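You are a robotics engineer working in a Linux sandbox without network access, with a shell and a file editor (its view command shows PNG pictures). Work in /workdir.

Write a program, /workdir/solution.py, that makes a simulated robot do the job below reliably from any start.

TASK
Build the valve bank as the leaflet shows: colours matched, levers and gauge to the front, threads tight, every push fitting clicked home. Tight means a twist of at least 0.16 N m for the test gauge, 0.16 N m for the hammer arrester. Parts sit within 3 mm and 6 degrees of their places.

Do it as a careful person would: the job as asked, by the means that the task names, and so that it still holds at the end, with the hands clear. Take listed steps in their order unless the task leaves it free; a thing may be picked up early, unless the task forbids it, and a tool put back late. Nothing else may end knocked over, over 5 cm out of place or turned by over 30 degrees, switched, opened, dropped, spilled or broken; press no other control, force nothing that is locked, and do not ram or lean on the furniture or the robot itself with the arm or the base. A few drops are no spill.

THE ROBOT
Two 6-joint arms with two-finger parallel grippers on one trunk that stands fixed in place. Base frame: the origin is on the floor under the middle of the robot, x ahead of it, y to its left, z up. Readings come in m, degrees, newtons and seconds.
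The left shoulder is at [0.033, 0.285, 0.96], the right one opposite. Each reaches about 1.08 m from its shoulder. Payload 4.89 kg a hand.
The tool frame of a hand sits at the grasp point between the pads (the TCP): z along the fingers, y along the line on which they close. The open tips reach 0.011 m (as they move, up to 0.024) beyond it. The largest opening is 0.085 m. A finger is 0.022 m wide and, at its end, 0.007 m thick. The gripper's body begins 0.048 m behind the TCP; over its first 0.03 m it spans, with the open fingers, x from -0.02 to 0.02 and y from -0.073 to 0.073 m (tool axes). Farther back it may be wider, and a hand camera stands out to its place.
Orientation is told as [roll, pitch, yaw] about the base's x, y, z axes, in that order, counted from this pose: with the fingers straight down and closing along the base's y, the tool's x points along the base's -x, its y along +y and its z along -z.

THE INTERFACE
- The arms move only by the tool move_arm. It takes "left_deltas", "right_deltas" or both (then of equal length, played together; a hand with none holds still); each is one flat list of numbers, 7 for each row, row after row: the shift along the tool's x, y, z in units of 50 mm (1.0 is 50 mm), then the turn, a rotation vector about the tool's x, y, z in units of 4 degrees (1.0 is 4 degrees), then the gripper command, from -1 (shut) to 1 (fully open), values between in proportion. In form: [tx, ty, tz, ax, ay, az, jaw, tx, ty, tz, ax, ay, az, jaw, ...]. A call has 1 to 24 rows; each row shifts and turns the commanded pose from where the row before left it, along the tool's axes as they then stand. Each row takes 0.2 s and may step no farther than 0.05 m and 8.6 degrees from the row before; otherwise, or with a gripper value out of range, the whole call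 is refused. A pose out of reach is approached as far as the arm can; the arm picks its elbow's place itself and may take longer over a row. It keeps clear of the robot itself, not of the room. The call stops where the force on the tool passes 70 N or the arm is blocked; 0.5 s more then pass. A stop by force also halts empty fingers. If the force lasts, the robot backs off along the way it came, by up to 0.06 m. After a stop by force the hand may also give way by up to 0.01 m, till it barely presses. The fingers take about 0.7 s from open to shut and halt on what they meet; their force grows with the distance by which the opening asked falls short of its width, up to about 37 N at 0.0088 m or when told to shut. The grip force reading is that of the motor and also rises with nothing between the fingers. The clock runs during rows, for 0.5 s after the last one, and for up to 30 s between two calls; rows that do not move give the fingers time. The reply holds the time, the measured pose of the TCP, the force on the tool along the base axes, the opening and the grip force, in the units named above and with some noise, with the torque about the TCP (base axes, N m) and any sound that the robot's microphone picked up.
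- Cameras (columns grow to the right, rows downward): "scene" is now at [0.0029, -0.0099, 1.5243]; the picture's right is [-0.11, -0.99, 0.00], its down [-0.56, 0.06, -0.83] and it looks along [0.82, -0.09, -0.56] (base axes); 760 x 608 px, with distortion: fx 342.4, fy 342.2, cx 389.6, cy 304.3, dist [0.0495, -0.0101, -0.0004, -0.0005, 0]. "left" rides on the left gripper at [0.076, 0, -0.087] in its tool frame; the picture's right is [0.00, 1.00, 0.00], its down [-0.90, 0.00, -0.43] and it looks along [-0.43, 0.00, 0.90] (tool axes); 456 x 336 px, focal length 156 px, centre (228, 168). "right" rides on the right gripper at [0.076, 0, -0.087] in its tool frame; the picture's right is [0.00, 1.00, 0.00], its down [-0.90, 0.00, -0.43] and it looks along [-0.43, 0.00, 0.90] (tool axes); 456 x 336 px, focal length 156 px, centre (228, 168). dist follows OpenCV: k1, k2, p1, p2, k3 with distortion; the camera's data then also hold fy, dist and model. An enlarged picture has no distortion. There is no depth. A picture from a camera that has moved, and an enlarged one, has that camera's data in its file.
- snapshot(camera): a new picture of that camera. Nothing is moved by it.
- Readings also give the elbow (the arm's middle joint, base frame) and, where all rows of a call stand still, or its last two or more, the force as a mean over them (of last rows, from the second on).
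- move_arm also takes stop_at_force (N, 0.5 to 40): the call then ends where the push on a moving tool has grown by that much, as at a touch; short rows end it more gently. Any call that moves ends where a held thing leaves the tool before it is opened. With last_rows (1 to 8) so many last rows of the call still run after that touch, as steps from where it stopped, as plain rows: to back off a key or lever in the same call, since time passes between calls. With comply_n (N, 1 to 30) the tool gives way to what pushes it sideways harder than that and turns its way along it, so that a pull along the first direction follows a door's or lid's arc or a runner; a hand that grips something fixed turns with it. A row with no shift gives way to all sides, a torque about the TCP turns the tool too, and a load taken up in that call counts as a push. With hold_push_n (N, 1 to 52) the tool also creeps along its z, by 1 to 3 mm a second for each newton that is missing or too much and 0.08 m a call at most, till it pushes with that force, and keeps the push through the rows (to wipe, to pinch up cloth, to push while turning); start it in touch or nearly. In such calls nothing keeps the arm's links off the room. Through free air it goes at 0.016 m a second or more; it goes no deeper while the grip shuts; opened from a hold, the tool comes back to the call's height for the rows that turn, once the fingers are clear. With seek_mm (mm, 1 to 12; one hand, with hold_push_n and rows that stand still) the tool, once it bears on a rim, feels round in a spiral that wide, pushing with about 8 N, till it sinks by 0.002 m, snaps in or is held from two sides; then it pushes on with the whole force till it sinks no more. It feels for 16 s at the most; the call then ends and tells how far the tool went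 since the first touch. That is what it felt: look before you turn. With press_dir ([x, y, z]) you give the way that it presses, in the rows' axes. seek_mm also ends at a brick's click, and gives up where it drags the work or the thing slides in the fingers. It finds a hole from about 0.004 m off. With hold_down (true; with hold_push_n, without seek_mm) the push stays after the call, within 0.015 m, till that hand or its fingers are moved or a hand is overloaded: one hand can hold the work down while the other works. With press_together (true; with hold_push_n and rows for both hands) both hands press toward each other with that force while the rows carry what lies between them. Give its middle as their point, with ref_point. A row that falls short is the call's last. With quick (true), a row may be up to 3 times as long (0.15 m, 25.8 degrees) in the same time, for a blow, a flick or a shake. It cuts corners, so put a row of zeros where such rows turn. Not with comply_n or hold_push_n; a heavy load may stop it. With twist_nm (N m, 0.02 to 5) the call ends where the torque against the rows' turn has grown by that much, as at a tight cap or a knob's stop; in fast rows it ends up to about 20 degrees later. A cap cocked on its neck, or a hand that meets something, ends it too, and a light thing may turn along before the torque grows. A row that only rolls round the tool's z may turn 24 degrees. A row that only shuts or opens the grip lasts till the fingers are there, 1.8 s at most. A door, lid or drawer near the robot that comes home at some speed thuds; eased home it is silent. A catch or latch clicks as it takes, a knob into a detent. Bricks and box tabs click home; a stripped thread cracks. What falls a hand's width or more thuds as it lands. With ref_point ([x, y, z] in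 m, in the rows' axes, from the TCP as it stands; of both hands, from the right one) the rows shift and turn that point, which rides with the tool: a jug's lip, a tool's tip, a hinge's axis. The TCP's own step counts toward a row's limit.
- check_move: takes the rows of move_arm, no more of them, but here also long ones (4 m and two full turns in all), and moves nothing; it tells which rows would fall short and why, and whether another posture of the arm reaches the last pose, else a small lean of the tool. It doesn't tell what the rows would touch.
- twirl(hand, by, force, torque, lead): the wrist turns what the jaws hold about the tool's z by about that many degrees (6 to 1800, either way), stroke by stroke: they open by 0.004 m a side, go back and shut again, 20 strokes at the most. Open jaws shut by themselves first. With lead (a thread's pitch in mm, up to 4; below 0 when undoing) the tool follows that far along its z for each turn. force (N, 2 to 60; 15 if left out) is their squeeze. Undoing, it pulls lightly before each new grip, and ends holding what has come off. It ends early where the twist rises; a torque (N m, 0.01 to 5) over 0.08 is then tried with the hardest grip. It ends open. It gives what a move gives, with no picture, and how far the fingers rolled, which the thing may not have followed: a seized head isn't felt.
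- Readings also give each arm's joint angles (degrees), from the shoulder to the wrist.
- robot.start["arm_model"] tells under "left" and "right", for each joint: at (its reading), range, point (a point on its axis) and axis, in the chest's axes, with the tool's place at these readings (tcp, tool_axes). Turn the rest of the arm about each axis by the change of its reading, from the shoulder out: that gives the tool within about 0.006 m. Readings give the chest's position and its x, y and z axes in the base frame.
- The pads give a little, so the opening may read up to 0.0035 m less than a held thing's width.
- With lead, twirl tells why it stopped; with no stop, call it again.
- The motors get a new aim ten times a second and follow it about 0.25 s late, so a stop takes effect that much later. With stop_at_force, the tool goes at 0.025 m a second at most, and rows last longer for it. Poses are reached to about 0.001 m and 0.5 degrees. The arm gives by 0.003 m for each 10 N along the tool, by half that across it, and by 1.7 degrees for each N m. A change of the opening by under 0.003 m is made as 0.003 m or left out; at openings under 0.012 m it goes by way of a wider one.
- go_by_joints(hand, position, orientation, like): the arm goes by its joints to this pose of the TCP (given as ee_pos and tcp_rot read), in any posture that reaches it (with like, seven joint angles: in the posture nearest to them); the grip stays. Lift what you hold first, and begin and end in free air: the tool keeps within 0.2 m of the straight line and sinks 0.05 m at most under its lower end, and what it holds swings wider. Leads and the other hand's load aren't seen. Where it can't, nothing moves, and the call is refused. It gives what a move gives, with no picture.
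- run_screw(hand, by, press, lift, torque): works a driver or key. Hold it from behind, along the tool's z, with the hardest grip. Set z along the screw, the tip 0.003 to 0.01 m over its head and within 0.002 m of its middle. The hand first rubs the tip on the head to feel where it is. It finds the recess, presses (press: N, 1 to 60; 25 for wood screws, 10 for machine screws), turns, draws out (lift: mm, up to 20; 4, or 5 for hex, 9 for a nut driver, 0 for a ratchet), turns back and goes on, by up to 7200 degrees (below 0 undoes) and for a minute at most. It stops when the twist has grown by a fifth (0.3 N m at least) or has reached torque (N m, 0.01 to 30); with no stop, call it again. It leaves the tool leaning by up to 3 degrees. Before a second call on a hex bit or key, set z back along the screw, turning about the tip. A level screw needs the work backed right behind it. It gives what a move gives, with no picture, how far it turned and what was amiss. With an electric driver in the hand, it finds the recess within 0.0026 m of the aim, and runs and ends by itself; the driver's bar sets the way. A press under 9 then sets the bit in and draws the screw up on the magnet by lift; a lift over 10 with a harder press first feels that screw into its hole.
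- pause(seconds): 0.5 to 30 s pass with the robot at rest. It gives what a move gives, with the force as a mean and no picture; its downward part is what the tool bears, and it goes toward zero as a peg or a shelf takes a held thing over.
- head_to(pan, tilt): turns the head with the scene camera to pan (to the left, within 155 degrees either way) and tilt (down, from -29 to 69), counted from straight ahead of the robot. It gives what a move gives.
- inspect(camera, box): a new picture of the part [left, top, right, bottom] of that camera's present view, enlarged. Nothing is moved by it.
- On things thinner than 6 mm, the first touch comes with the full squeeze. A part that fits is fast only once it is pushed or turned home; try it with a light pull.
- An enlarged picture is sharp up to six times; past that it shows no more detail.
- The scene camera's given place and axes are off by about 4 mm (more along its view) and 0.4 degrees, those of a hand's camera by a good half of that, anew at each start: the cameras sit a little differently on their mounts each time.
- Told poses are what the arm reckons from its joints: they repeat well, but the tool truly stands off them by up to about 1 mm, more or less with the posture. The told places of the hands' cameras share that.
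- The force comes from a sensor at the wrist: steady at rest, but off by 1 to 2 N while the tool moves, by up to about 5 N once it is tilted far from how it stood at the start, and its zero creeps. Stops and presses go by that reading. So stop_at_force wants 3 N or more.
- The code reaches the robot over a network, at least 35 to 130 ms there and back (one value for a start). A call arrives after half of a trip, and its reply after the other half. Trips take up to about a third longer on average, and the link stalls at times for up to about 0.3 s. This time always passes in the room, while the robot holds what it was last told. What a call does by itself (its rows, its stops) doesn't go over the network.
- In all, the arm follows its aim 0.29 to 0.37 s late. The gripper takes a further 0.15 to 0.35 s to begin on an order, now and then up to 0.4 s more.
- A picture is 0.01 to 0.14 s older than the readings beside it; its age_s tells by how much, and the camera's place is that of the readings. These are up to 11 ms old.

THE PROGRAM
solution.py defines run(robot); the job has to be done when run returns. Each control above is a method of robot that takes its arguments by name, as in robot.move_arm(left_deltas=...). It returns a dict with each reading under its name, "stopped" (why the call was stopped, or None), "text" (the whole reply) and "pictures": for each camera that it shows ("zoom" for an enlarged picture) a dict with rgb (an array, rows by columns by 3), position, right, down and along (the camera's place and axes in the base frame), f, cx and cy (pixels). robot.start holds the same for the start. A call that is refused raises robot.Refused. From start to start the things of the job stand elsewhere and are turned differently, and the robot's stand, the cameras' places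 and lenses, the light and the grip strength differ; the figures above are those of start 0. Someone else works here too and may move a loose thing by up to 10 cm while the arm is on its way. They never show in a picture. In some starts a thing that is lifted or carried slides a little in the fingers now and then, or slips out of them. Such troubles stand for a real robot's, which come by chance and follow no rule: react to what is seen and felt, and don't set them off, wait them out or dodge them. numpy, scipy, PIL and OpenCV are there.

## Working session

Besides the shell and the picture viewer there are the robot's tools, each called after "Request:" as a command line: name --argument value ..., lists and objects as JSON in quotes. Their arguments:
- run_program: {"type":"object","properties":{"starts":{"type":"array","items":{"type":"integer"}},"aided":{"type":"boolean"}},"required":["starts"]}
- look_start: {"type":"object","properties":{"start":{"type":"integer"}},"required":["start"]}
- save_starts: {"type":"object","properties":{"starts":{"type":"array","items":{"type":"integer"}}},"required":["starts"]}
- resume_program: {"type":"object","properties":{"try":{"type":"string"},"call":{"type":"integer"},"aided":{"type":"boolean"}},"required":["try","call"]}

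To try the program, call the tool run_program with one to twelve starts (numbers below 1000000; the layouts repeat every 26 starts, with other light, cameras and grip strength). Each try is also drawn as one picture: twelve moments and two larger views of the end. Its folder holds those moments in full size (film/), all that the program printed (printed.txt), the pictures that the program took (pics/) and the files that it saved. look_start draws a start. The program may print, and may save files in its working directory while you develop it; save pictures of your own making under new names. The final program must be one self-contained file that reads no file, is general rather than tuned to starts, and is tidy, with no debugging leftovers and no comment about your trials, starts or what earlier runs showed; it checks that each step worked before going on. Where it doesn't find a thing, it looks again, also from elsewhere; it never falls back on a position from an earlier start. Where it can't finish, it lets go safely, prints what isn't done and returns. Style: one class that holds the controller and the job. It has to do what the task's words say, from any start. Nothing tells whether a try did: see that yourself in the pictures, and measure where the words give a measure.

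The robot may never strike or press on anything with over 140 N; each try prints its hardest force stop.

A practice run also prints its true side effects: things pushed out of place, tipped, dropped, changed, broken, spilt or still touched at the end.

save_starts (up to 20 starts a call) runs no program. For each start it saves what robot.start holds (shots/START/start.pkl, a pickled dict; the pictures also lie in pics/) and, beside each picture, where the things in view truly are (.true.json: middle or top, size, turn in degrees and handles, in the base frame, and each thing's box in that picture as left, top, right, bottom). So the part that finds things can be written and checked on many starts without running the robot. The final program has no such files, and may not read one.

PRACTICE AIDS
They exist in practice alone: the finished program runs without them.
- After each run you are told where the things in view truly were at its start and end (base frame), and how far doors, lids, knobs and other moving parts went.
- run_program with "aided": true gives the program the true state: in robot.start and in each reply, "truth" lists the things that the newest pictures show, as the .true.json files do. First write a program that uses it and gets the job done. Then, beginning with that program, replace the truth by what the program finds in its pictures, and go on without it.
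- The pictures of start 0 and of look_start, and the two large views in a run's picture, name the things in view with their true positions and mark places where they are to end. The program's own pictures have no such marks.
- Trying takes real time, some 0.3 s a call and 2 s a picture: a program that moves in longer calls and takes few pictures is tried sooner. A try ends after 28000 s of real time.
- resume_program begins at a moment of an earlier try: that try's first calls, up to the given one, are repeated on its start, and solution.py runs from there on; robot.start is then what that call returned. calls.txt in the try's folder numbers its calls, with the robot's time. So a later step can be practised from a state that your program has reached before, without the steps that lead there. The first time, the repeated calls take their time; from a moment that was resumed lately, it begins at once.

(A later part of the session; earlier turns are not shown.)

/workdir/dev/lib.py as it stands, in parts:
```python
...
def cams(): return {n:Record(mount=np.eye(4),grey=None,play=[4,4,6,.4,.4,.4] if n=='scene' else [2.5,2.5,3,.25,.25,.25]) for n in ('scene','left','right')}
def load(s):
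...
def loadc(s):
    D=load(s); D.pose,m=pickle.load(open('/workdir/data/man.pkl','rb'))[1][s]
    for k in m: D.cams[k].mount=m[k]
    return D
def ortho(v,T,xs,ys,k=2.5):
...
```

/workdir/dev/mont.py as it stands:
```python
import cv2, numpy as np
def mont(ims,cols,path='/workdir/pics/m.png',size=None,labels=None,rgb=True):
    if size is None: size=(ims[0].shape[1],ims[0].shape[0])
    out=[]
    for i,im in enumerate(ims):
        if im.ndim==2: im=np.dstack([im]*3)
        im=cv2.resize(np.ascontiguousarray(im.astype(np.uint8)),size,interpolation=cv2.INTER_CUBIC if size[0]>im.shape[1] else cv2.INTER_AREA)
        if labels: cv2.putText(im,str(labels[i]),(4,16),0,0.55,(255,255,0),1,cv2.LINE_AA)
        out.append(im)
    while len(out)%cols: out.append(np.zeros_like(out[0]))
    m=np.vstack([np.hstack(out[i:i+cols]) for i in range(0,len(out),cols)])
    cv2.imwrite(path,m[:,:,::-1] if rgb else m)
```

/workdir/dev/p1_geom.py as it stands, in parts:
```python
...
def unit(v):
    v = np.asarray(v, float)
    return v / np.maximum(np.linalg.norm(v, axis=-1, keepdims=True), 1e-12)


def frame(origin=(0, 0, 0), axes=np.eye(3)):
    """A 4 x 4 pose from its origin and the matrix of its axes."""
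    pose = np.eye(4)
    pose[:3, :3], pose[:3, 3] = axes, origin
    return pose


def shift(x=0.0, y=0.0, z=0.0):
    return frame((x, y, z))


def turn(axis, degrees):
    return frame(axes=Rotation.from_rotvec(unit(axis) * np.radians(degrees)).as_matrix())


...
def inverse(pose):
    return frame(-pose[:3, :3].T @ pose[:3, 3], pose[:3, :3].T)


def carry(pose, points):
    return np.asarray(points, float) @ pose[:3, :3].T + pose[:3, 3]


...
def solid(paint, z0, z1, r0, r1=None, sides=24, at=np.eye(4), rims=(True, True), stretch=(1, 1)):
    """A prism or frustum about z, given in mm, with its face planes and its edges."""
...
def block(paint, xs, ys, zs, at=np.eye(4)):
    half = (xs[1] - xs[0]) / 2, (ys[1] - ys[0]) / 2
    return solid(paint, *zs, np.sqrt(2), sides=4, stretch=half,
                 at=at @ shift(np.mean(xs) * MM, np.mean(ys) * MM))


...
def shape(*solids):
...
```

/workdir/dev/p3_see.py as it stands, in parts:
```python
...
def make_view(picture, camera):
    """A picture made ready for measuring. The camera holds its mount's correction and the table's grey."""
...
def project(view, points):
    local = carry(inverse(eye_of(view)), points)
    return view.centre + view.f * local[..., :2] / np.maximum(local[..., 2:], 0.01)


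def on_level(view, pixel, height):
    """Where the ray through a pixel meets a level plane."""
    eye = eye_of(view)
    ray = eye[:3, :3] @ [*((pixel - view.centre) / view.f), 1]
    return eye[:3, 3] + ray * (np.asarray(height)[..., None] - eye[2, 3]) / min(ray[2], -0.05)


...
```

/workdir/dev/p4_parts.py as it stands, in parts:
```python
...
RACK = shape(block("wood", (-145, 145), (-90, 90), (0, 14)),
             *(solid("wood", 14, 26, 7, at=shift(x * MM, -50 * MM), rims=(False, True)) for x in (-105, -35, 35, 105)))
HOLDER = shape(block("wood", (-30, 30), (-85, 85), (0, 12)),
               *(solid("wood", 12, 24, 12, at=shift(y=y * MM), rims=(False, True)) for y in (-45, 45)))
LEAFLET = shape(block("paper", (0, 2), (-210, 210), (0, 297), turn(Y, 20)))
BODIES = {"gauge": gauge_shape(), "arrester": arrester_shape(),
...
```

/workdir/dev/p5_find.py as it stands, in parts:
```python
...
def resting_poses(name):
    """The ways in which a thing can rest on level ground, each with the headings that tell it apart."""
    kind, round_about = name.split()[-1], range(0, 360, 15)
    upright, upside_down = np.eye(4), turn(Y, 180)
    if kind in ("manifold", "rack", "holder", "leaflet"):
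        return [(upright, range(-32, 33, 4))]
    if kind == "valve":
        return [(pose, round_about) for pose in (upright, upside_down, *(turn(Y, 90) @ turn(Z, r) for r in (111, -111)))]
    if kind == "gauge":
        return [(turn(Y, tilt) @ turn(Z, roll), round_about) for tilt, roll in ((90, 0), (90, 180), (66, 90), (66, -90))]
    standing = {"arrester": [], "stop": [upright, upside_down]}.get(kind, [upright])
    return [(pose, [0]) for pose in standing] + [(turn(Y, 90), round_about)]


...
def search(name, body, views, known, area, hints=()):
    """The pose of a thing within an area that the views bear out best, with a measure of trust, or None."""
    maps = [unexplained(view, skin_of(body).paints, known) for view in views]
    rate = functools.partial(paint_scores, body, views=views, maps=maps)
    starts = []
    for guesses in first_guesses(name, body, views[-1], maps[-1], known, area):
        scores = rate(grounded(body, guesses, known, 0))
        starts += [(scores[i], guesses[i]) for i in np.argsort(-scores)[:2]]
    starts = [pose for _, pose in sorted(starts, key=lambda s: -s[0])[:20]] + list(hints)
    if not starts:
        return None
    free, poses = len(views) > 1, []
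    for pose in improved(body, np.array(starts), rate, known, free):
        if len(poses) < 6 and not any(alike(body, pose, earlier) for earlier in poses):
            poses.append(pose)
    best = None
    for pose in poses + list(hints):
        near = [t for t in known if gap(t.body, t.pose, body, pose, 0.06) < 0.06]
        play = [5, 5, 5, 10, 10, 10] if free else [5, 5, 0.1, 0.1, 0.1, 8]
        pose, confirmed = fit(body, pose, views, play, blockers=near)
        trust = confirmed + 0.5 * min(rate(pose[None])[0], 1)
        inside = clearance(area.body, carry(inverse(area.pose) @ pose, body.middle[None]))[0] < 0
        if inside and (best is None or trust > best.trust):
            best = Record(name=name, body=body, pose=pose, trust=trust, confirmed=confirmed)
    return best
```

View /workdir/pics/a.png

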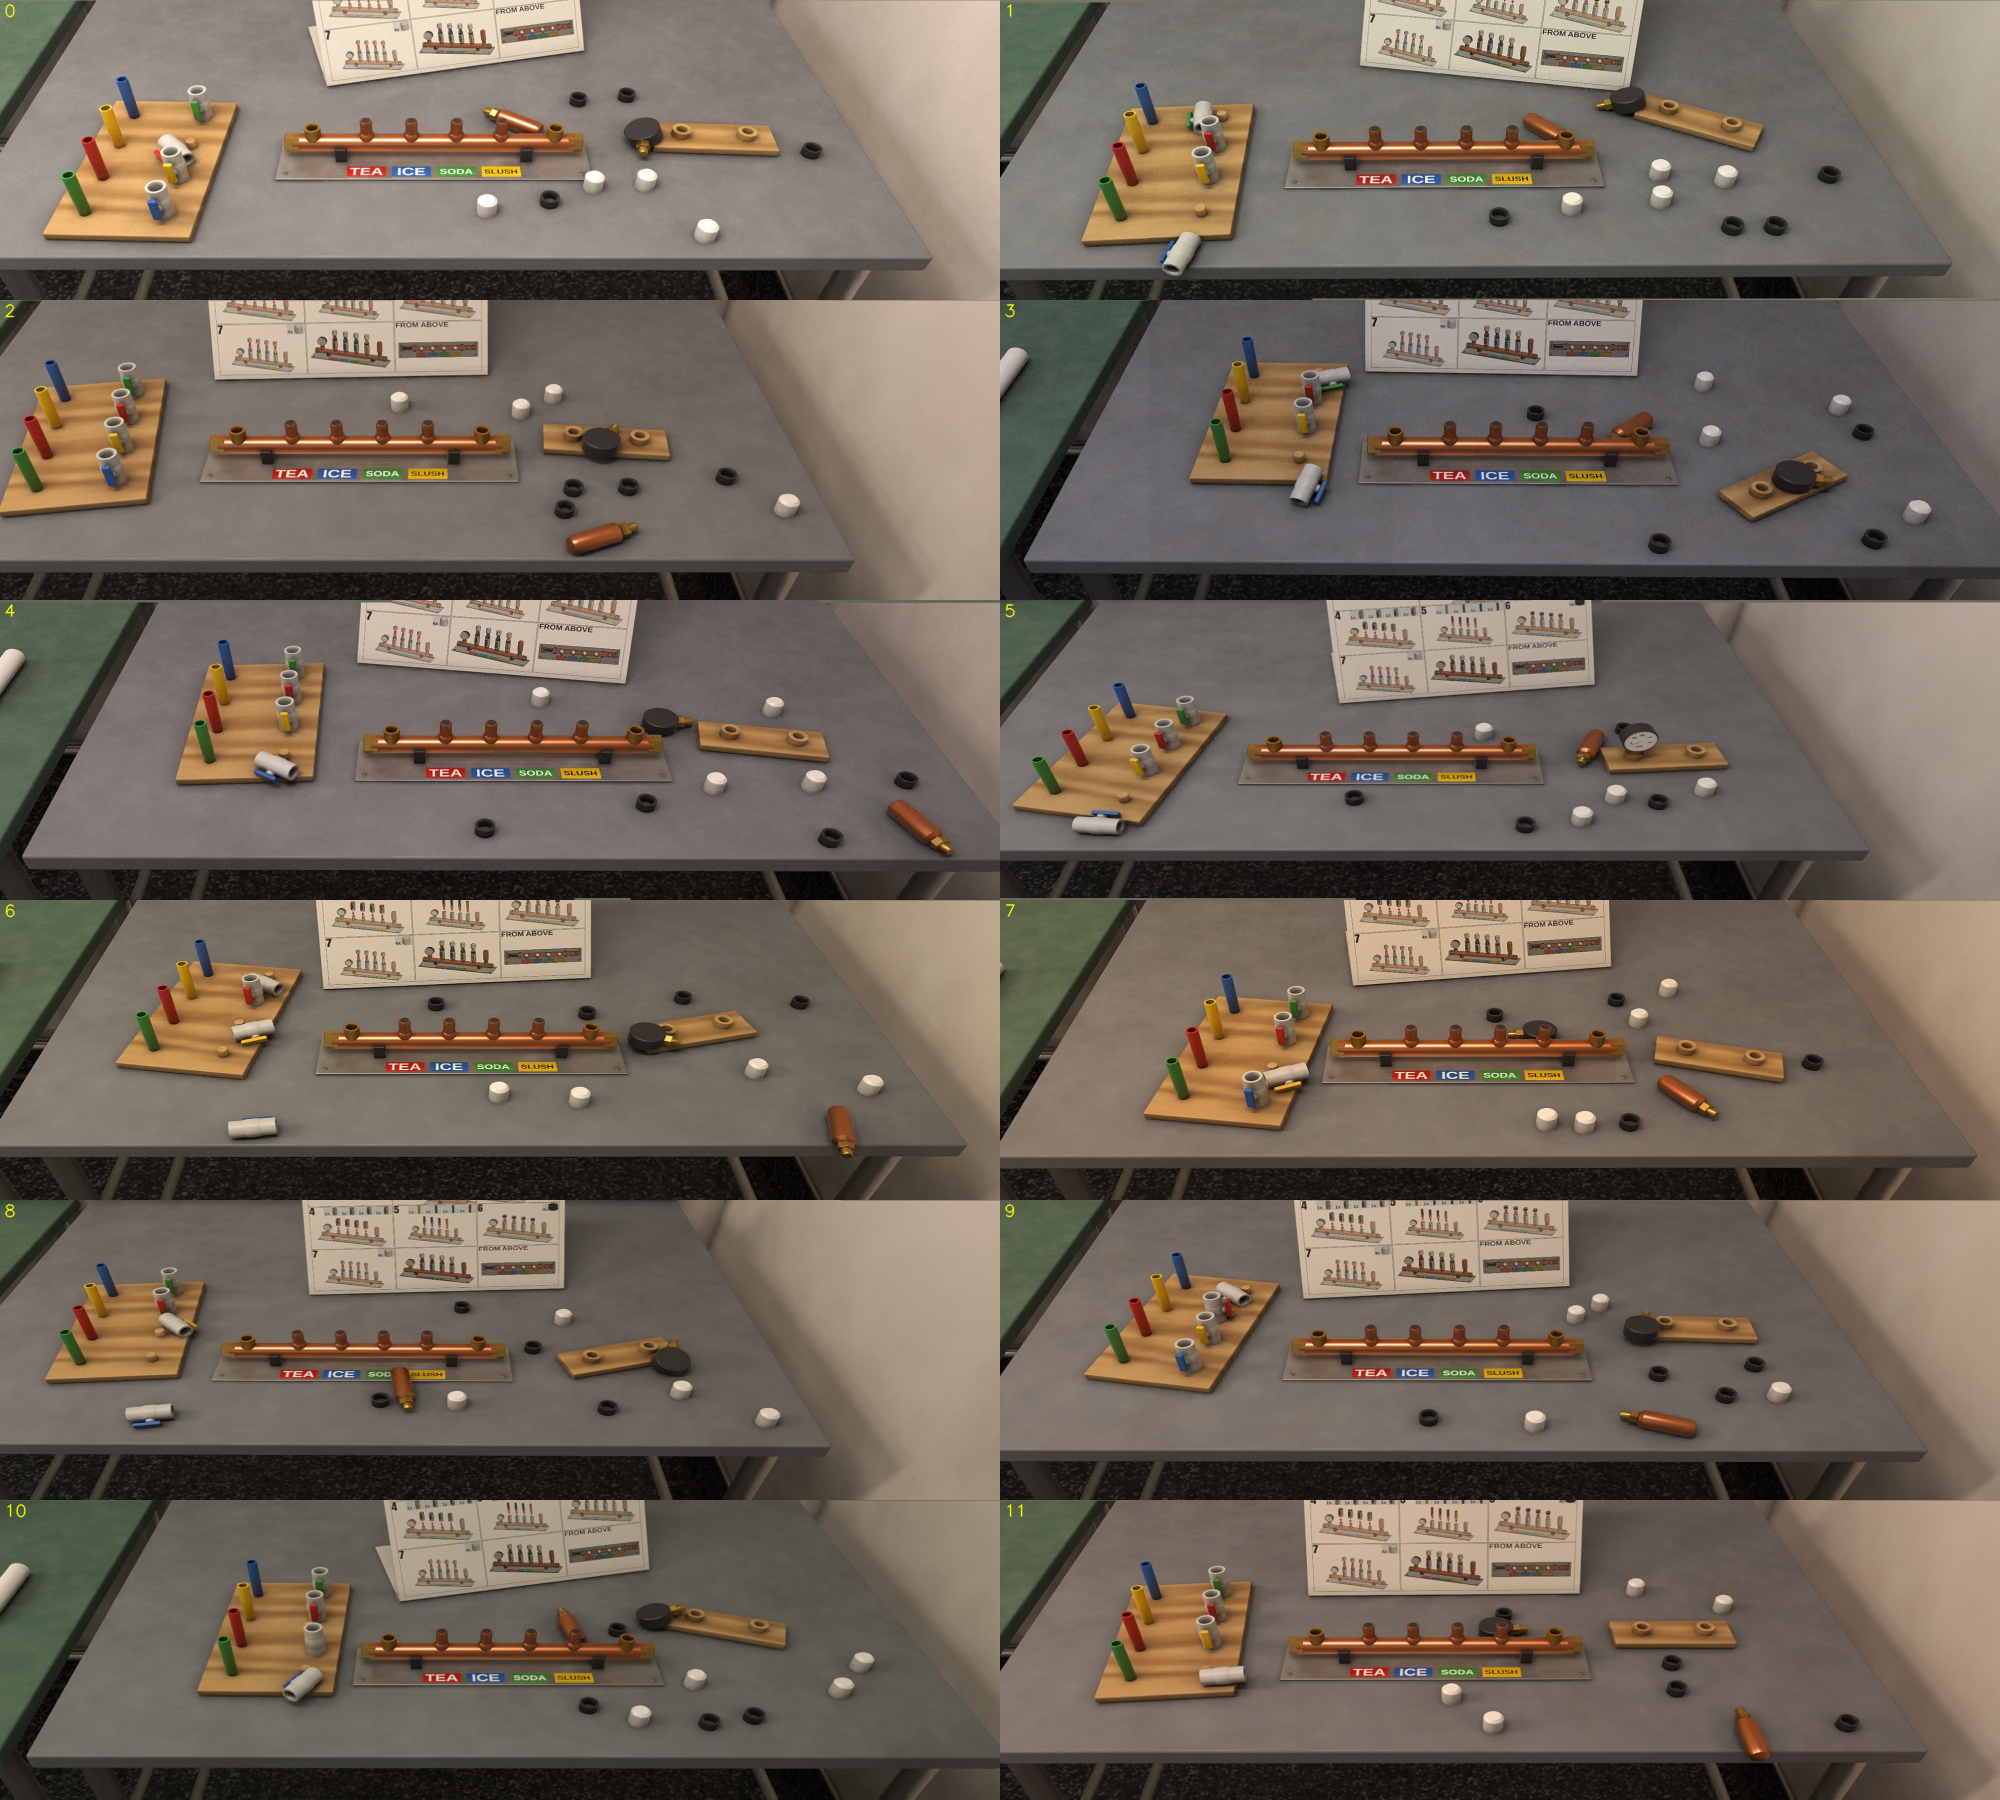

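View /workdir/pics/b.png

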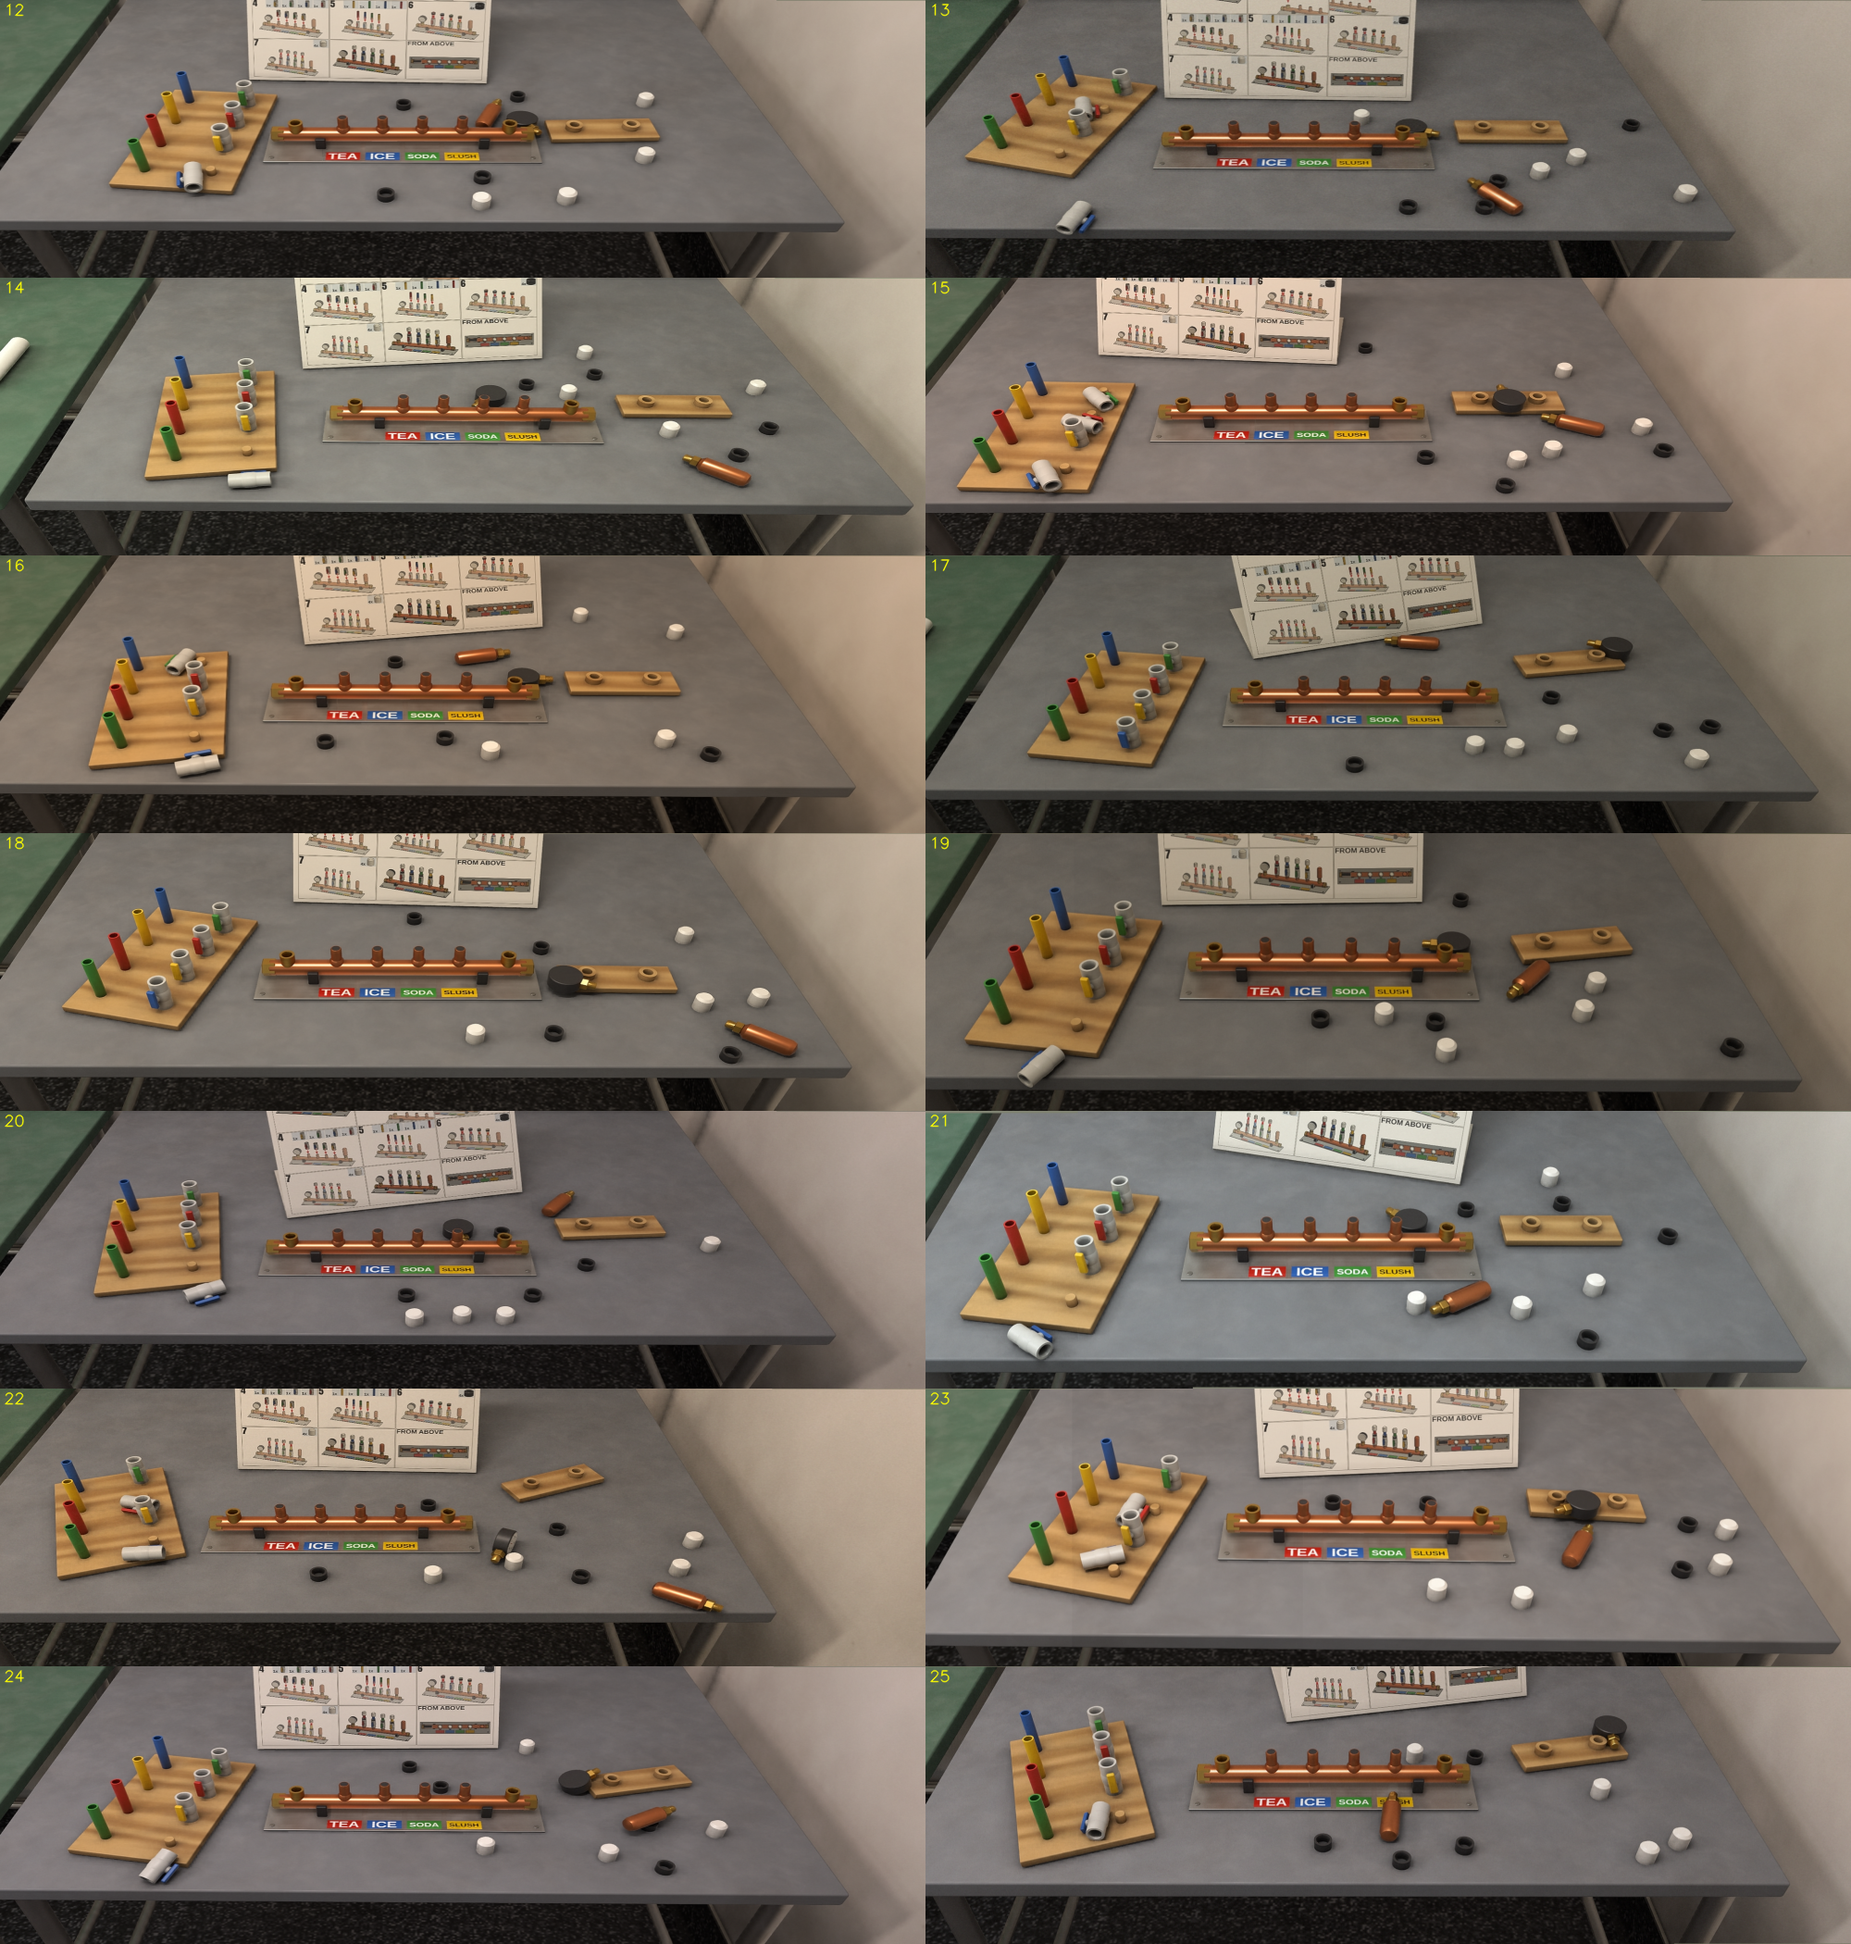

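```bash
cd /workdir/dev; cat t7.py | head -20; cat > t10.py <<'E'
from lib import *
ims=[]
for s in (2,5,17,22,25,14):
    D=loadc(s); tb={t['name']:np.array(t['centre']) for t in D.truth if 'tube' in t['name']}
    a,b=tb['green line tube'],tb['blue line tube']; d=unit((b-a)*[1,1,0]); c=(a+b)/2
    T=frame((c[0],c[1],0.754),np.column_stack([d,np.cross(Z,d),Z]))@shift(y=-0.05)
    print(s,np.linalg.norm(a-b),[ (t['name'][:3],(carry(inverse(T),t['centre'])*1000).round(1)) for t in D.truth if 'valve' in t['name'] and t.get('tilt',0)<10])
    ims.append(ortho(D.scene,T,(-170,170),(-120,120),2))
mont(ims,3)
E
python t10.py
```

```text
from lib import *
import lib; lib.PAINTS={k:(1,) for k in 'red blue green yellow copper brass black white grey wood steel paper dial'.split()}
def true_pose(t):
    k=t['name'].split(); c=np.array(t['centre'])
    if k[-1]=='valve':
        if t['tilt']>5: return None
        R=turn(Z,t['yaw']+90); return k[0]+' valve',frame(c)@R@shift(0.0055,0,-0.028)
    if k[-1]=='tube': return k[0]+' tube',frame(c-[0,0,0.037])
    if k[-1] in('cover','stop'): return k[-1],shift(c[0],c[1],0.74)
S={}
for s in range(26):
    D=loadc(s); things=[(BODIES[p[0]],p[1],p[0].split()[-1]) for p in map(true_pose,[t for t in D.truth if 'crude' not in t]) if p]
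    T={t['name']:np.array(t['centre']) for t in D.truth}
    a,b=T['green line tube'],T['blue line tube']; things+=[(RACK,aimed((*((a+b)/2)[:2],0.74),Z,b-a)@shift(y=-0.05),'rack'),(MANIFOLD,D.pose,'man')]
    for v in [D.scene]+D.cal+D.looks:
        eye=eye_of(v)[:3,3]; g=np.stack(np.meshgrid(np.arange(-0.18,0.15,0.02),np.arange(-0.55,0.15,0.02),[0]),-1).reshape(-1,3)
        for body,pose,kind in things+[(None,D.pose,'t')]:
            if body is None: pts=carry(pose,g); pn=np.array(['table']*len(g)); ok=np.ones(len(g),bool)&((g[:,0]<-0.08)|(g[:,0]>0.09))
            else:
                sk=skin_of(body); w=sk.fill[(VIEWPOINTS@unit(carry(inverse(pose),eye)-body.middle)).argmax()]; ok=w>0
2 0.2101523257068548 [('red', array([ 30. , -50.3,  28. ])), ('blu', array([-110.4,  -50.3,   28. ])), ('gre', array([ 99.9, -49.3,  28. ])), ('yel', array([-40.7, -50.2,  28. ]))]
5 0.21044001520623395 [('red', array([ 29. , -49.7,  28. ])), ('gre', array([ 99.4, -49.3,  28. ])), ('yel', array([-40.4, -49.9,  28. ]))]
17 0.20987615395751855 [('red', array([ 29.6, -49.9,  28. ])), ('blu', array([-110.7,  -49.7,   28. ])), ('gre', array([ 99.2, -49.7,  28. ])), ('yel', array([-41.1, -49.4,  28. ]))]
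22 0.20974508337503406 [('gre', array([ 99.2, -50.1,  28. ])), ('yel', array([-40.4, -50.2,  28. ]))]
25 0.2096783250600786 [('red', array([ 29.8, -49.9,  28. ])), ('gre', array([ 99.7, -49.9,  28. ])), ('yel', array([-40.1, -49.9,  28. ]))]
14 0.20987615395751855 [('red', array([ 29. , -49.8,  28. ])), ('gre', array([ 99.7, -49.2,  28. ])), ('yel', array([-40.6, -49.5,  28. ]))]
```

View /workdir/pics/m.png

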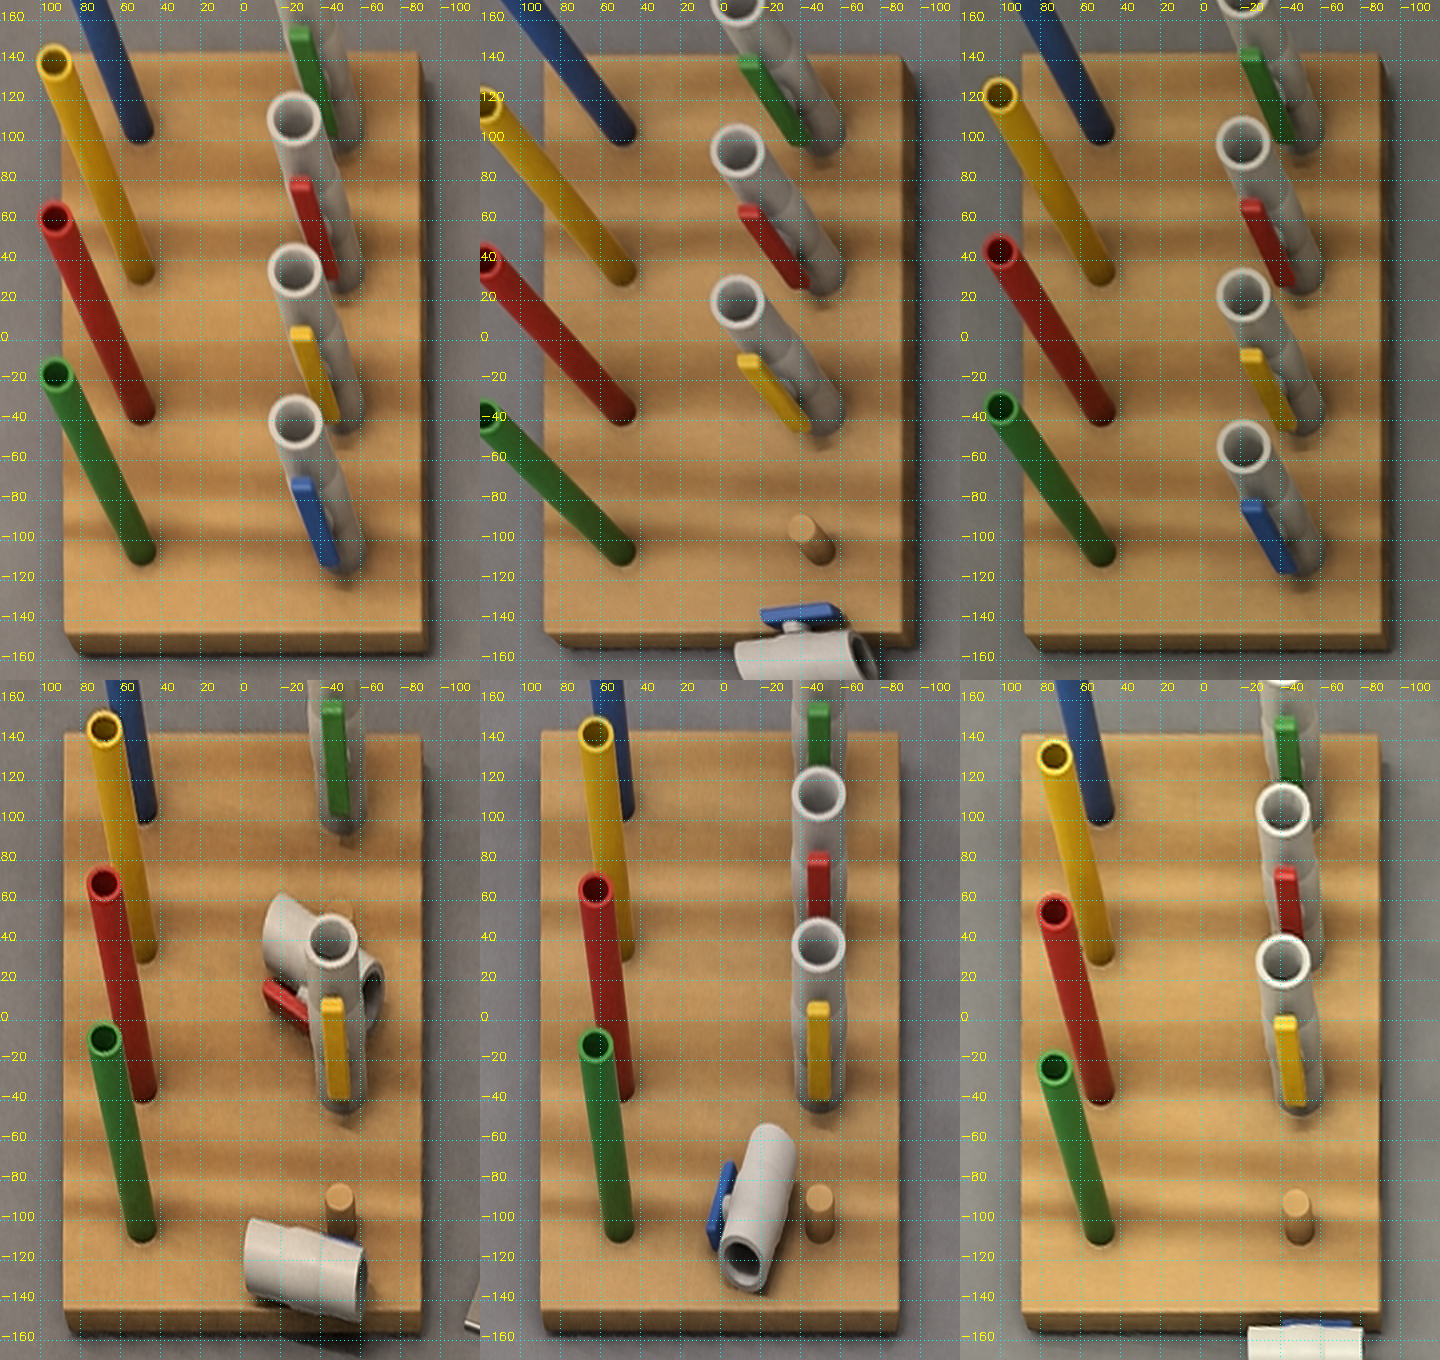

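```bash
cd /workdir/dev; cat > t11.py <<'E'
from lib import *
ims=[]
for s in (17,10,21,15):
    d=pickle.load(open(f'/workdir/data/sv/{s}.pkl','rb')); p=d['wide']; D=loadc(s)
    K=np.array([[p['f'],0,p['cx']-.5],[0,p.get('fy',p['f']),p['cy']-.5],[0,0,1]])
    K2=np.array([[p['f']*3,0,400],[0,p['f']*3,560],[0,0,1]])
    m1,m2=cv2.initUndistortRectifyMap(K,np.array(p.get('dist',[0]*5)),None,K2,(800,600),cv2.CV_32FC1)
    im=cv2.remap(p['rgb'],m1,m2,cv2.INTER_CUBIC); ims.append(im)
    v=make_view({**p,'rgb':im,'f':p['f']*3,'cx':400.5,'cy':560.5},D.cams['scene'])
    t=v.tone.mean(2); m=(t>np.median(t[450:,200:600])+0.35).astype(np.uint8)
    pickle.dump((v,D.pose),open(f'/tmp/leaf{s}.pkl','wb'))
mont(ims,2)
E
python t11.py
```

```text
(no output)
```

View /workdir/pics/m.png

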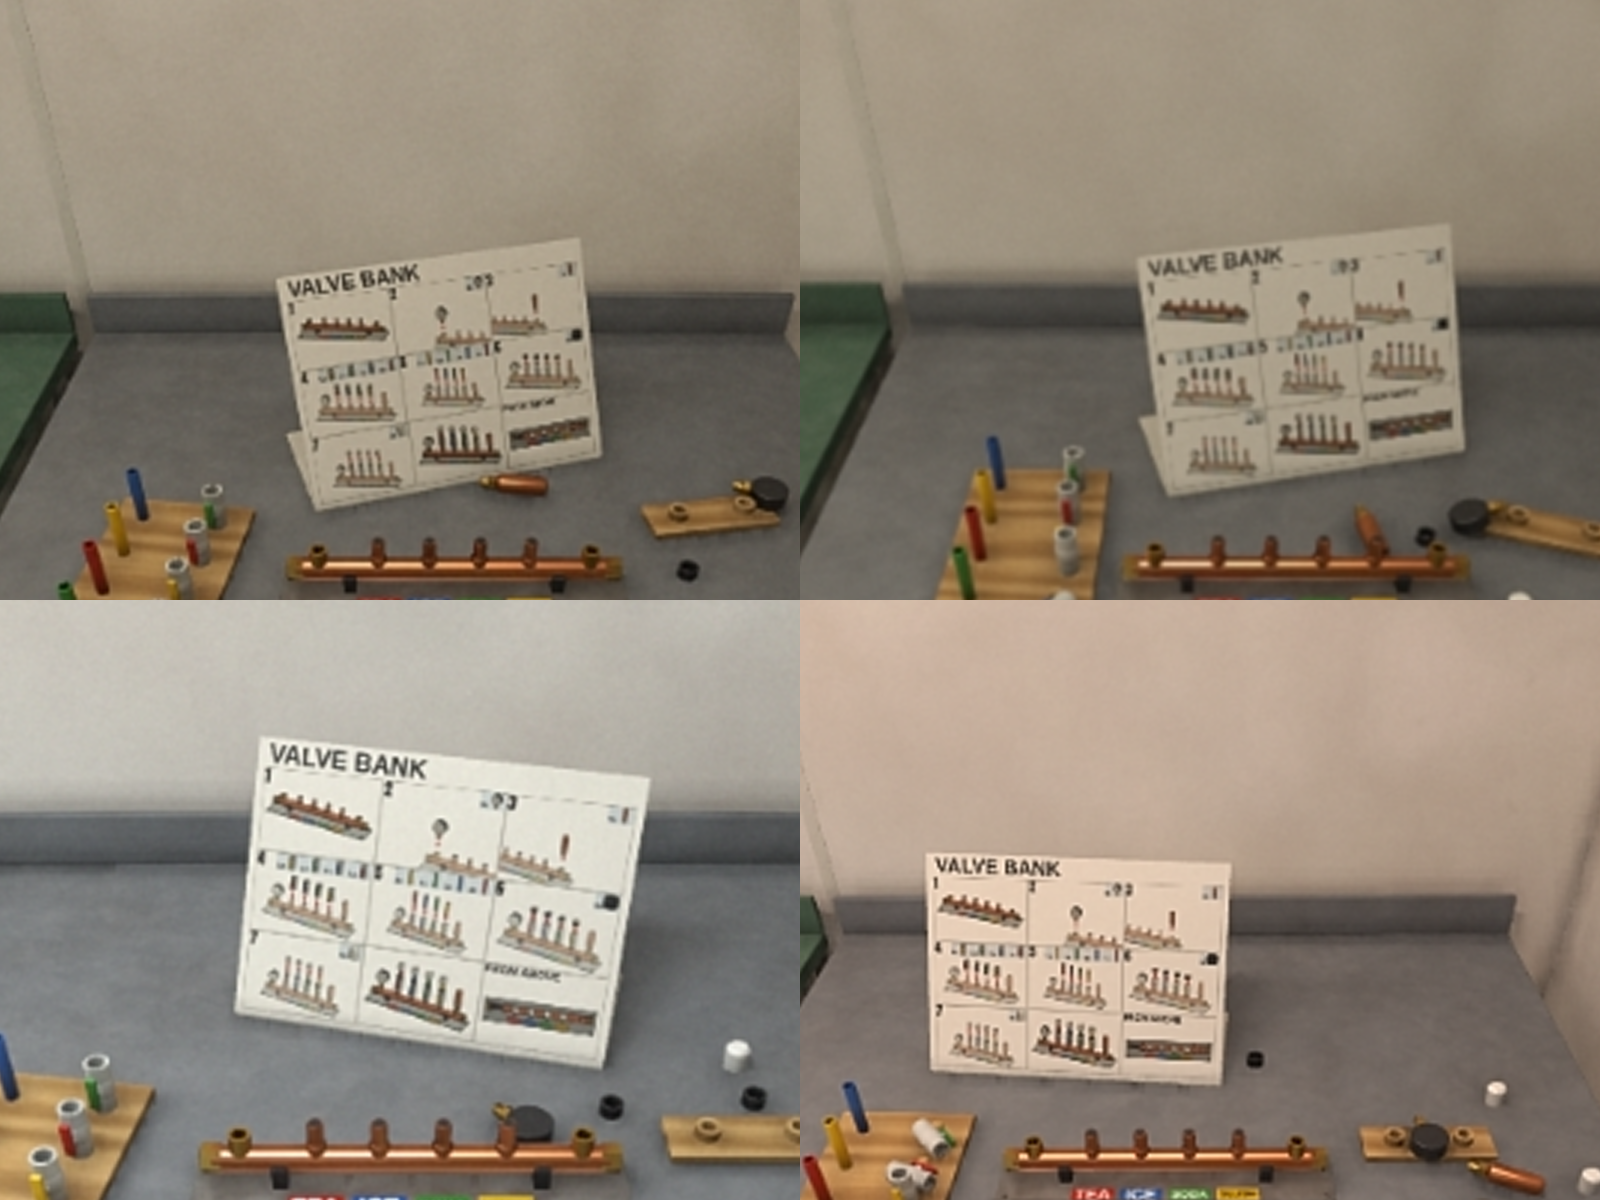

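```bash
cd /workdir/dev; cat > t11b.py <<'E'
from lib import *
from scipy.optimize import least_squares
C={17:[(318,510),(602,456),(277,277),(579,238),(287,434)],10:[(371,496),(666,451),(338,257),(651,224),(340,417)],21:[(234,412),(603,468),(260,136),(650,178)],15:[(131,470),(422,484),(125,253),(432,264)]}
for s,c in C.items():
    v,T=pickle.load(open(f'/tmp/leaf{s}.pkl','rb'))
    def f(p):
        x,y,w,W,L,a,B=p; P=shift(x,y,0.74)@turn(Z,w); u=L*np.array([np.sin(np.radians(a)),0,np.cos(np.radians(a))])
        pts=[Y*W/2,-Y*W/2,Y*W/2+u,-Y*W/2+u,Y*W/2+B*X][:len(c)]
        return (project(v,carry(P,pts))-c).ravel()
    r=least_squares(f,[1,0,0,.4,.3,20,.15]); print(s,r.x,np.abs(r.fun).max(), T[:2,3])
    print(on_level(v,np.array([100,335]),0.74) if s==17 else '')
E
python t11b.py
```

```text
17 [ 1.0294 -0.086  17.6495  0.4221  0.3037 30.5645  0.1907] 0.5241958822576294 [ 0.8205 -0.0603]
[1.4489 0.5277 0.74  ]
10 [ 1.0412 -0.1669 14.3844  0.4236  0.3035 30.6653  0.1944] 0.7422988026028747 [ 0.8205 -0.1108]

21 [  1.0489  -0.0145 -14.2395   0.4238   0.3028  30.2265   0.15  ] 0.5549268562855332 [ 0.8204 -0.0102]

15 [ 1.0265  0.1755 -4.8602  0.4254  0.3007 29.4899  0.15  ] 0.24645670509625006 [0.8196 0.0394]
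```

```bash
cd /workdir/dev; python - <<'E'
import re
s=open('p4_parts.py').read()
s=s.replace('LEAFLET = shape(block("paper", (0, 2), (-210, 210), (0, 297), turn(Y, 20)))','LEAFLET = shape(block("paper", (0, 2), (-212, 212), (0, 302), turn(Y, 30)), block("foot", (2, 190), (-212, 212), (0, 1)))')
s=s.replace('solid("wood", 14, 26, 7,','solid("wood", 14, 28, 7,')
open('p4_parts.py','w').write(s)
s=open('p5_find.py').read()
s=s.replace("range(-32, 33, 4)","range(-48, 49, 4)")
s=s.replace("""        play = [5, 5, 5, 10, 10, 10] if free else [5, 5, 0.1, 0.1, 0.1, 8]
""","""        play = [5, 5, 5, 10, 10, 10] if free else [5, 5, 0.1, 0.1, 0.1, 8]
        if body.half.max() > 0.06:
            pose, _ = fit(body, pose, views, [25, 25, 0.1, 0.1, 0.1, 8], (16, 12, 10, 8, 6, 4), near)
""")
open('p5_find.py','w').write(s)
E
python t8.py
```

```text
0 0.1 man 1.24 0.74 rac 0.81 0.43 hol 1.15 0.74 lea 0.34 0.08 2.6s
4 0.1 man 1.29 0.79 rac 0.69 0.39 hol 1.23 0.80 lea 0.41 0.15 2.8s
1 0.1 man 1.26 0.76 rac 0.76 0.43 hol 1.23 0.80 lea 0.48 0.16 2.0s
5 0.1 man 1.25 0.75 rac 0.60 0.37 hol 1.21 0.76 lea 0.66 0.23 2.0s
2 0.1 man 1.23 0.73 rac 0.78 0.43 hol 0.95 0.67 lea 0.38 0.08 2.0s
6 0.1 man 1.29 0.79 rac 0.61 0.26 hol 0.87 0.58 lea 0.99 0.58 1.9s
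3 0.1 man 1.26 0.76 rac 0.81 0.52 hol 0.91 0.64 lea 0.45 0.17 2.1s
7 0.1 man 1.28 0.78 rac 0.52 0.17 hol 1.28 0.82 lea 0.91 0.57 2.0s
8 0.1 man 1.25 0.75 rac 0.50 0.20 hol 0.99 0.62 lea 0.79 0.30 2.0s
12 0.1 man 1.27 0.77 rac 0.72 0.41 hol 1.25 0.81 lea 1.36 0.87 2.0s
13 0.1 man 1.26 0.76 rac 0.53 0.18 hol 1.27 0.81 lea 0.71 0.21 1.8s
9 0.1 man 1.26 0.76 rac 0.58 0.27 hol 0.99 0.66 lea 1.28 0.85 1.9s
14 0.1 man 1.30 0.80 rac 0.96 0.57 hol 1.31 0.81 lea 0.72 0.30 1.7s
10 0.1 man 1.24 0.74 rac 0.73 0.47 hol 1.13 0.71 lea 0.74 0.34 1.8s
15 0.1 man 1.30 0.80 rac 0.87 0.57 hol 0.90 0.66 lea 1.36 0.89 2.0s
11 0.1 man 1.23 0.73 rac 0.71 0.41 hol 1.27 0.81 lea 1.33 0.87 2.0s
20 0.1 man 1.29 0.79 rac 0.95 0.58 hol 1.28 0.81 lea 0.71 0.21 1.8s
16 0.1 man 1.27 0.77 rac 0.83 0.54 hol 1.26 0.81 lea 1.28 0.85 2.0s
17 0.1 man 1.26 0.76 rac 0.75 0.39 hol 1.18 0.74 lea 0.59 0.14 2.0s
21 0.1 man 1.20 0.70 rac 0.65 0.28 hol 1.26 0.79 lea 0.31 0.12 2.1s
22 0.0 man 1.31 0.81 rac 0.88 0.64 hol 1.14 0.75 lea 1.29 0.82 1.9s
18 0.1 man 1.28 0.78 rac 0.51 0.19 hol 0.92 0.63 lea 0.97 0.58 1.9s
19 0.1 man 1.20 0.70 rac 0.63 0.29 hol 1.23 0.74 lea 0.33 0.09 2.0s
23 0.1 man 1.24 0.74 rac 0.49 0.15 hol 0.85 0.62 lea 0.39 0.09 2.1s
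24 0.1 man 1.29 0.79 rac 0.62 0.29 hol 1.17 0.70 lea 1.27 0.82 1.8s
25 0.1 man 1.24 0.74 rac 0.95 0.66 hol 1.14 0.71 lea 0.16 0.09 2.0s
```

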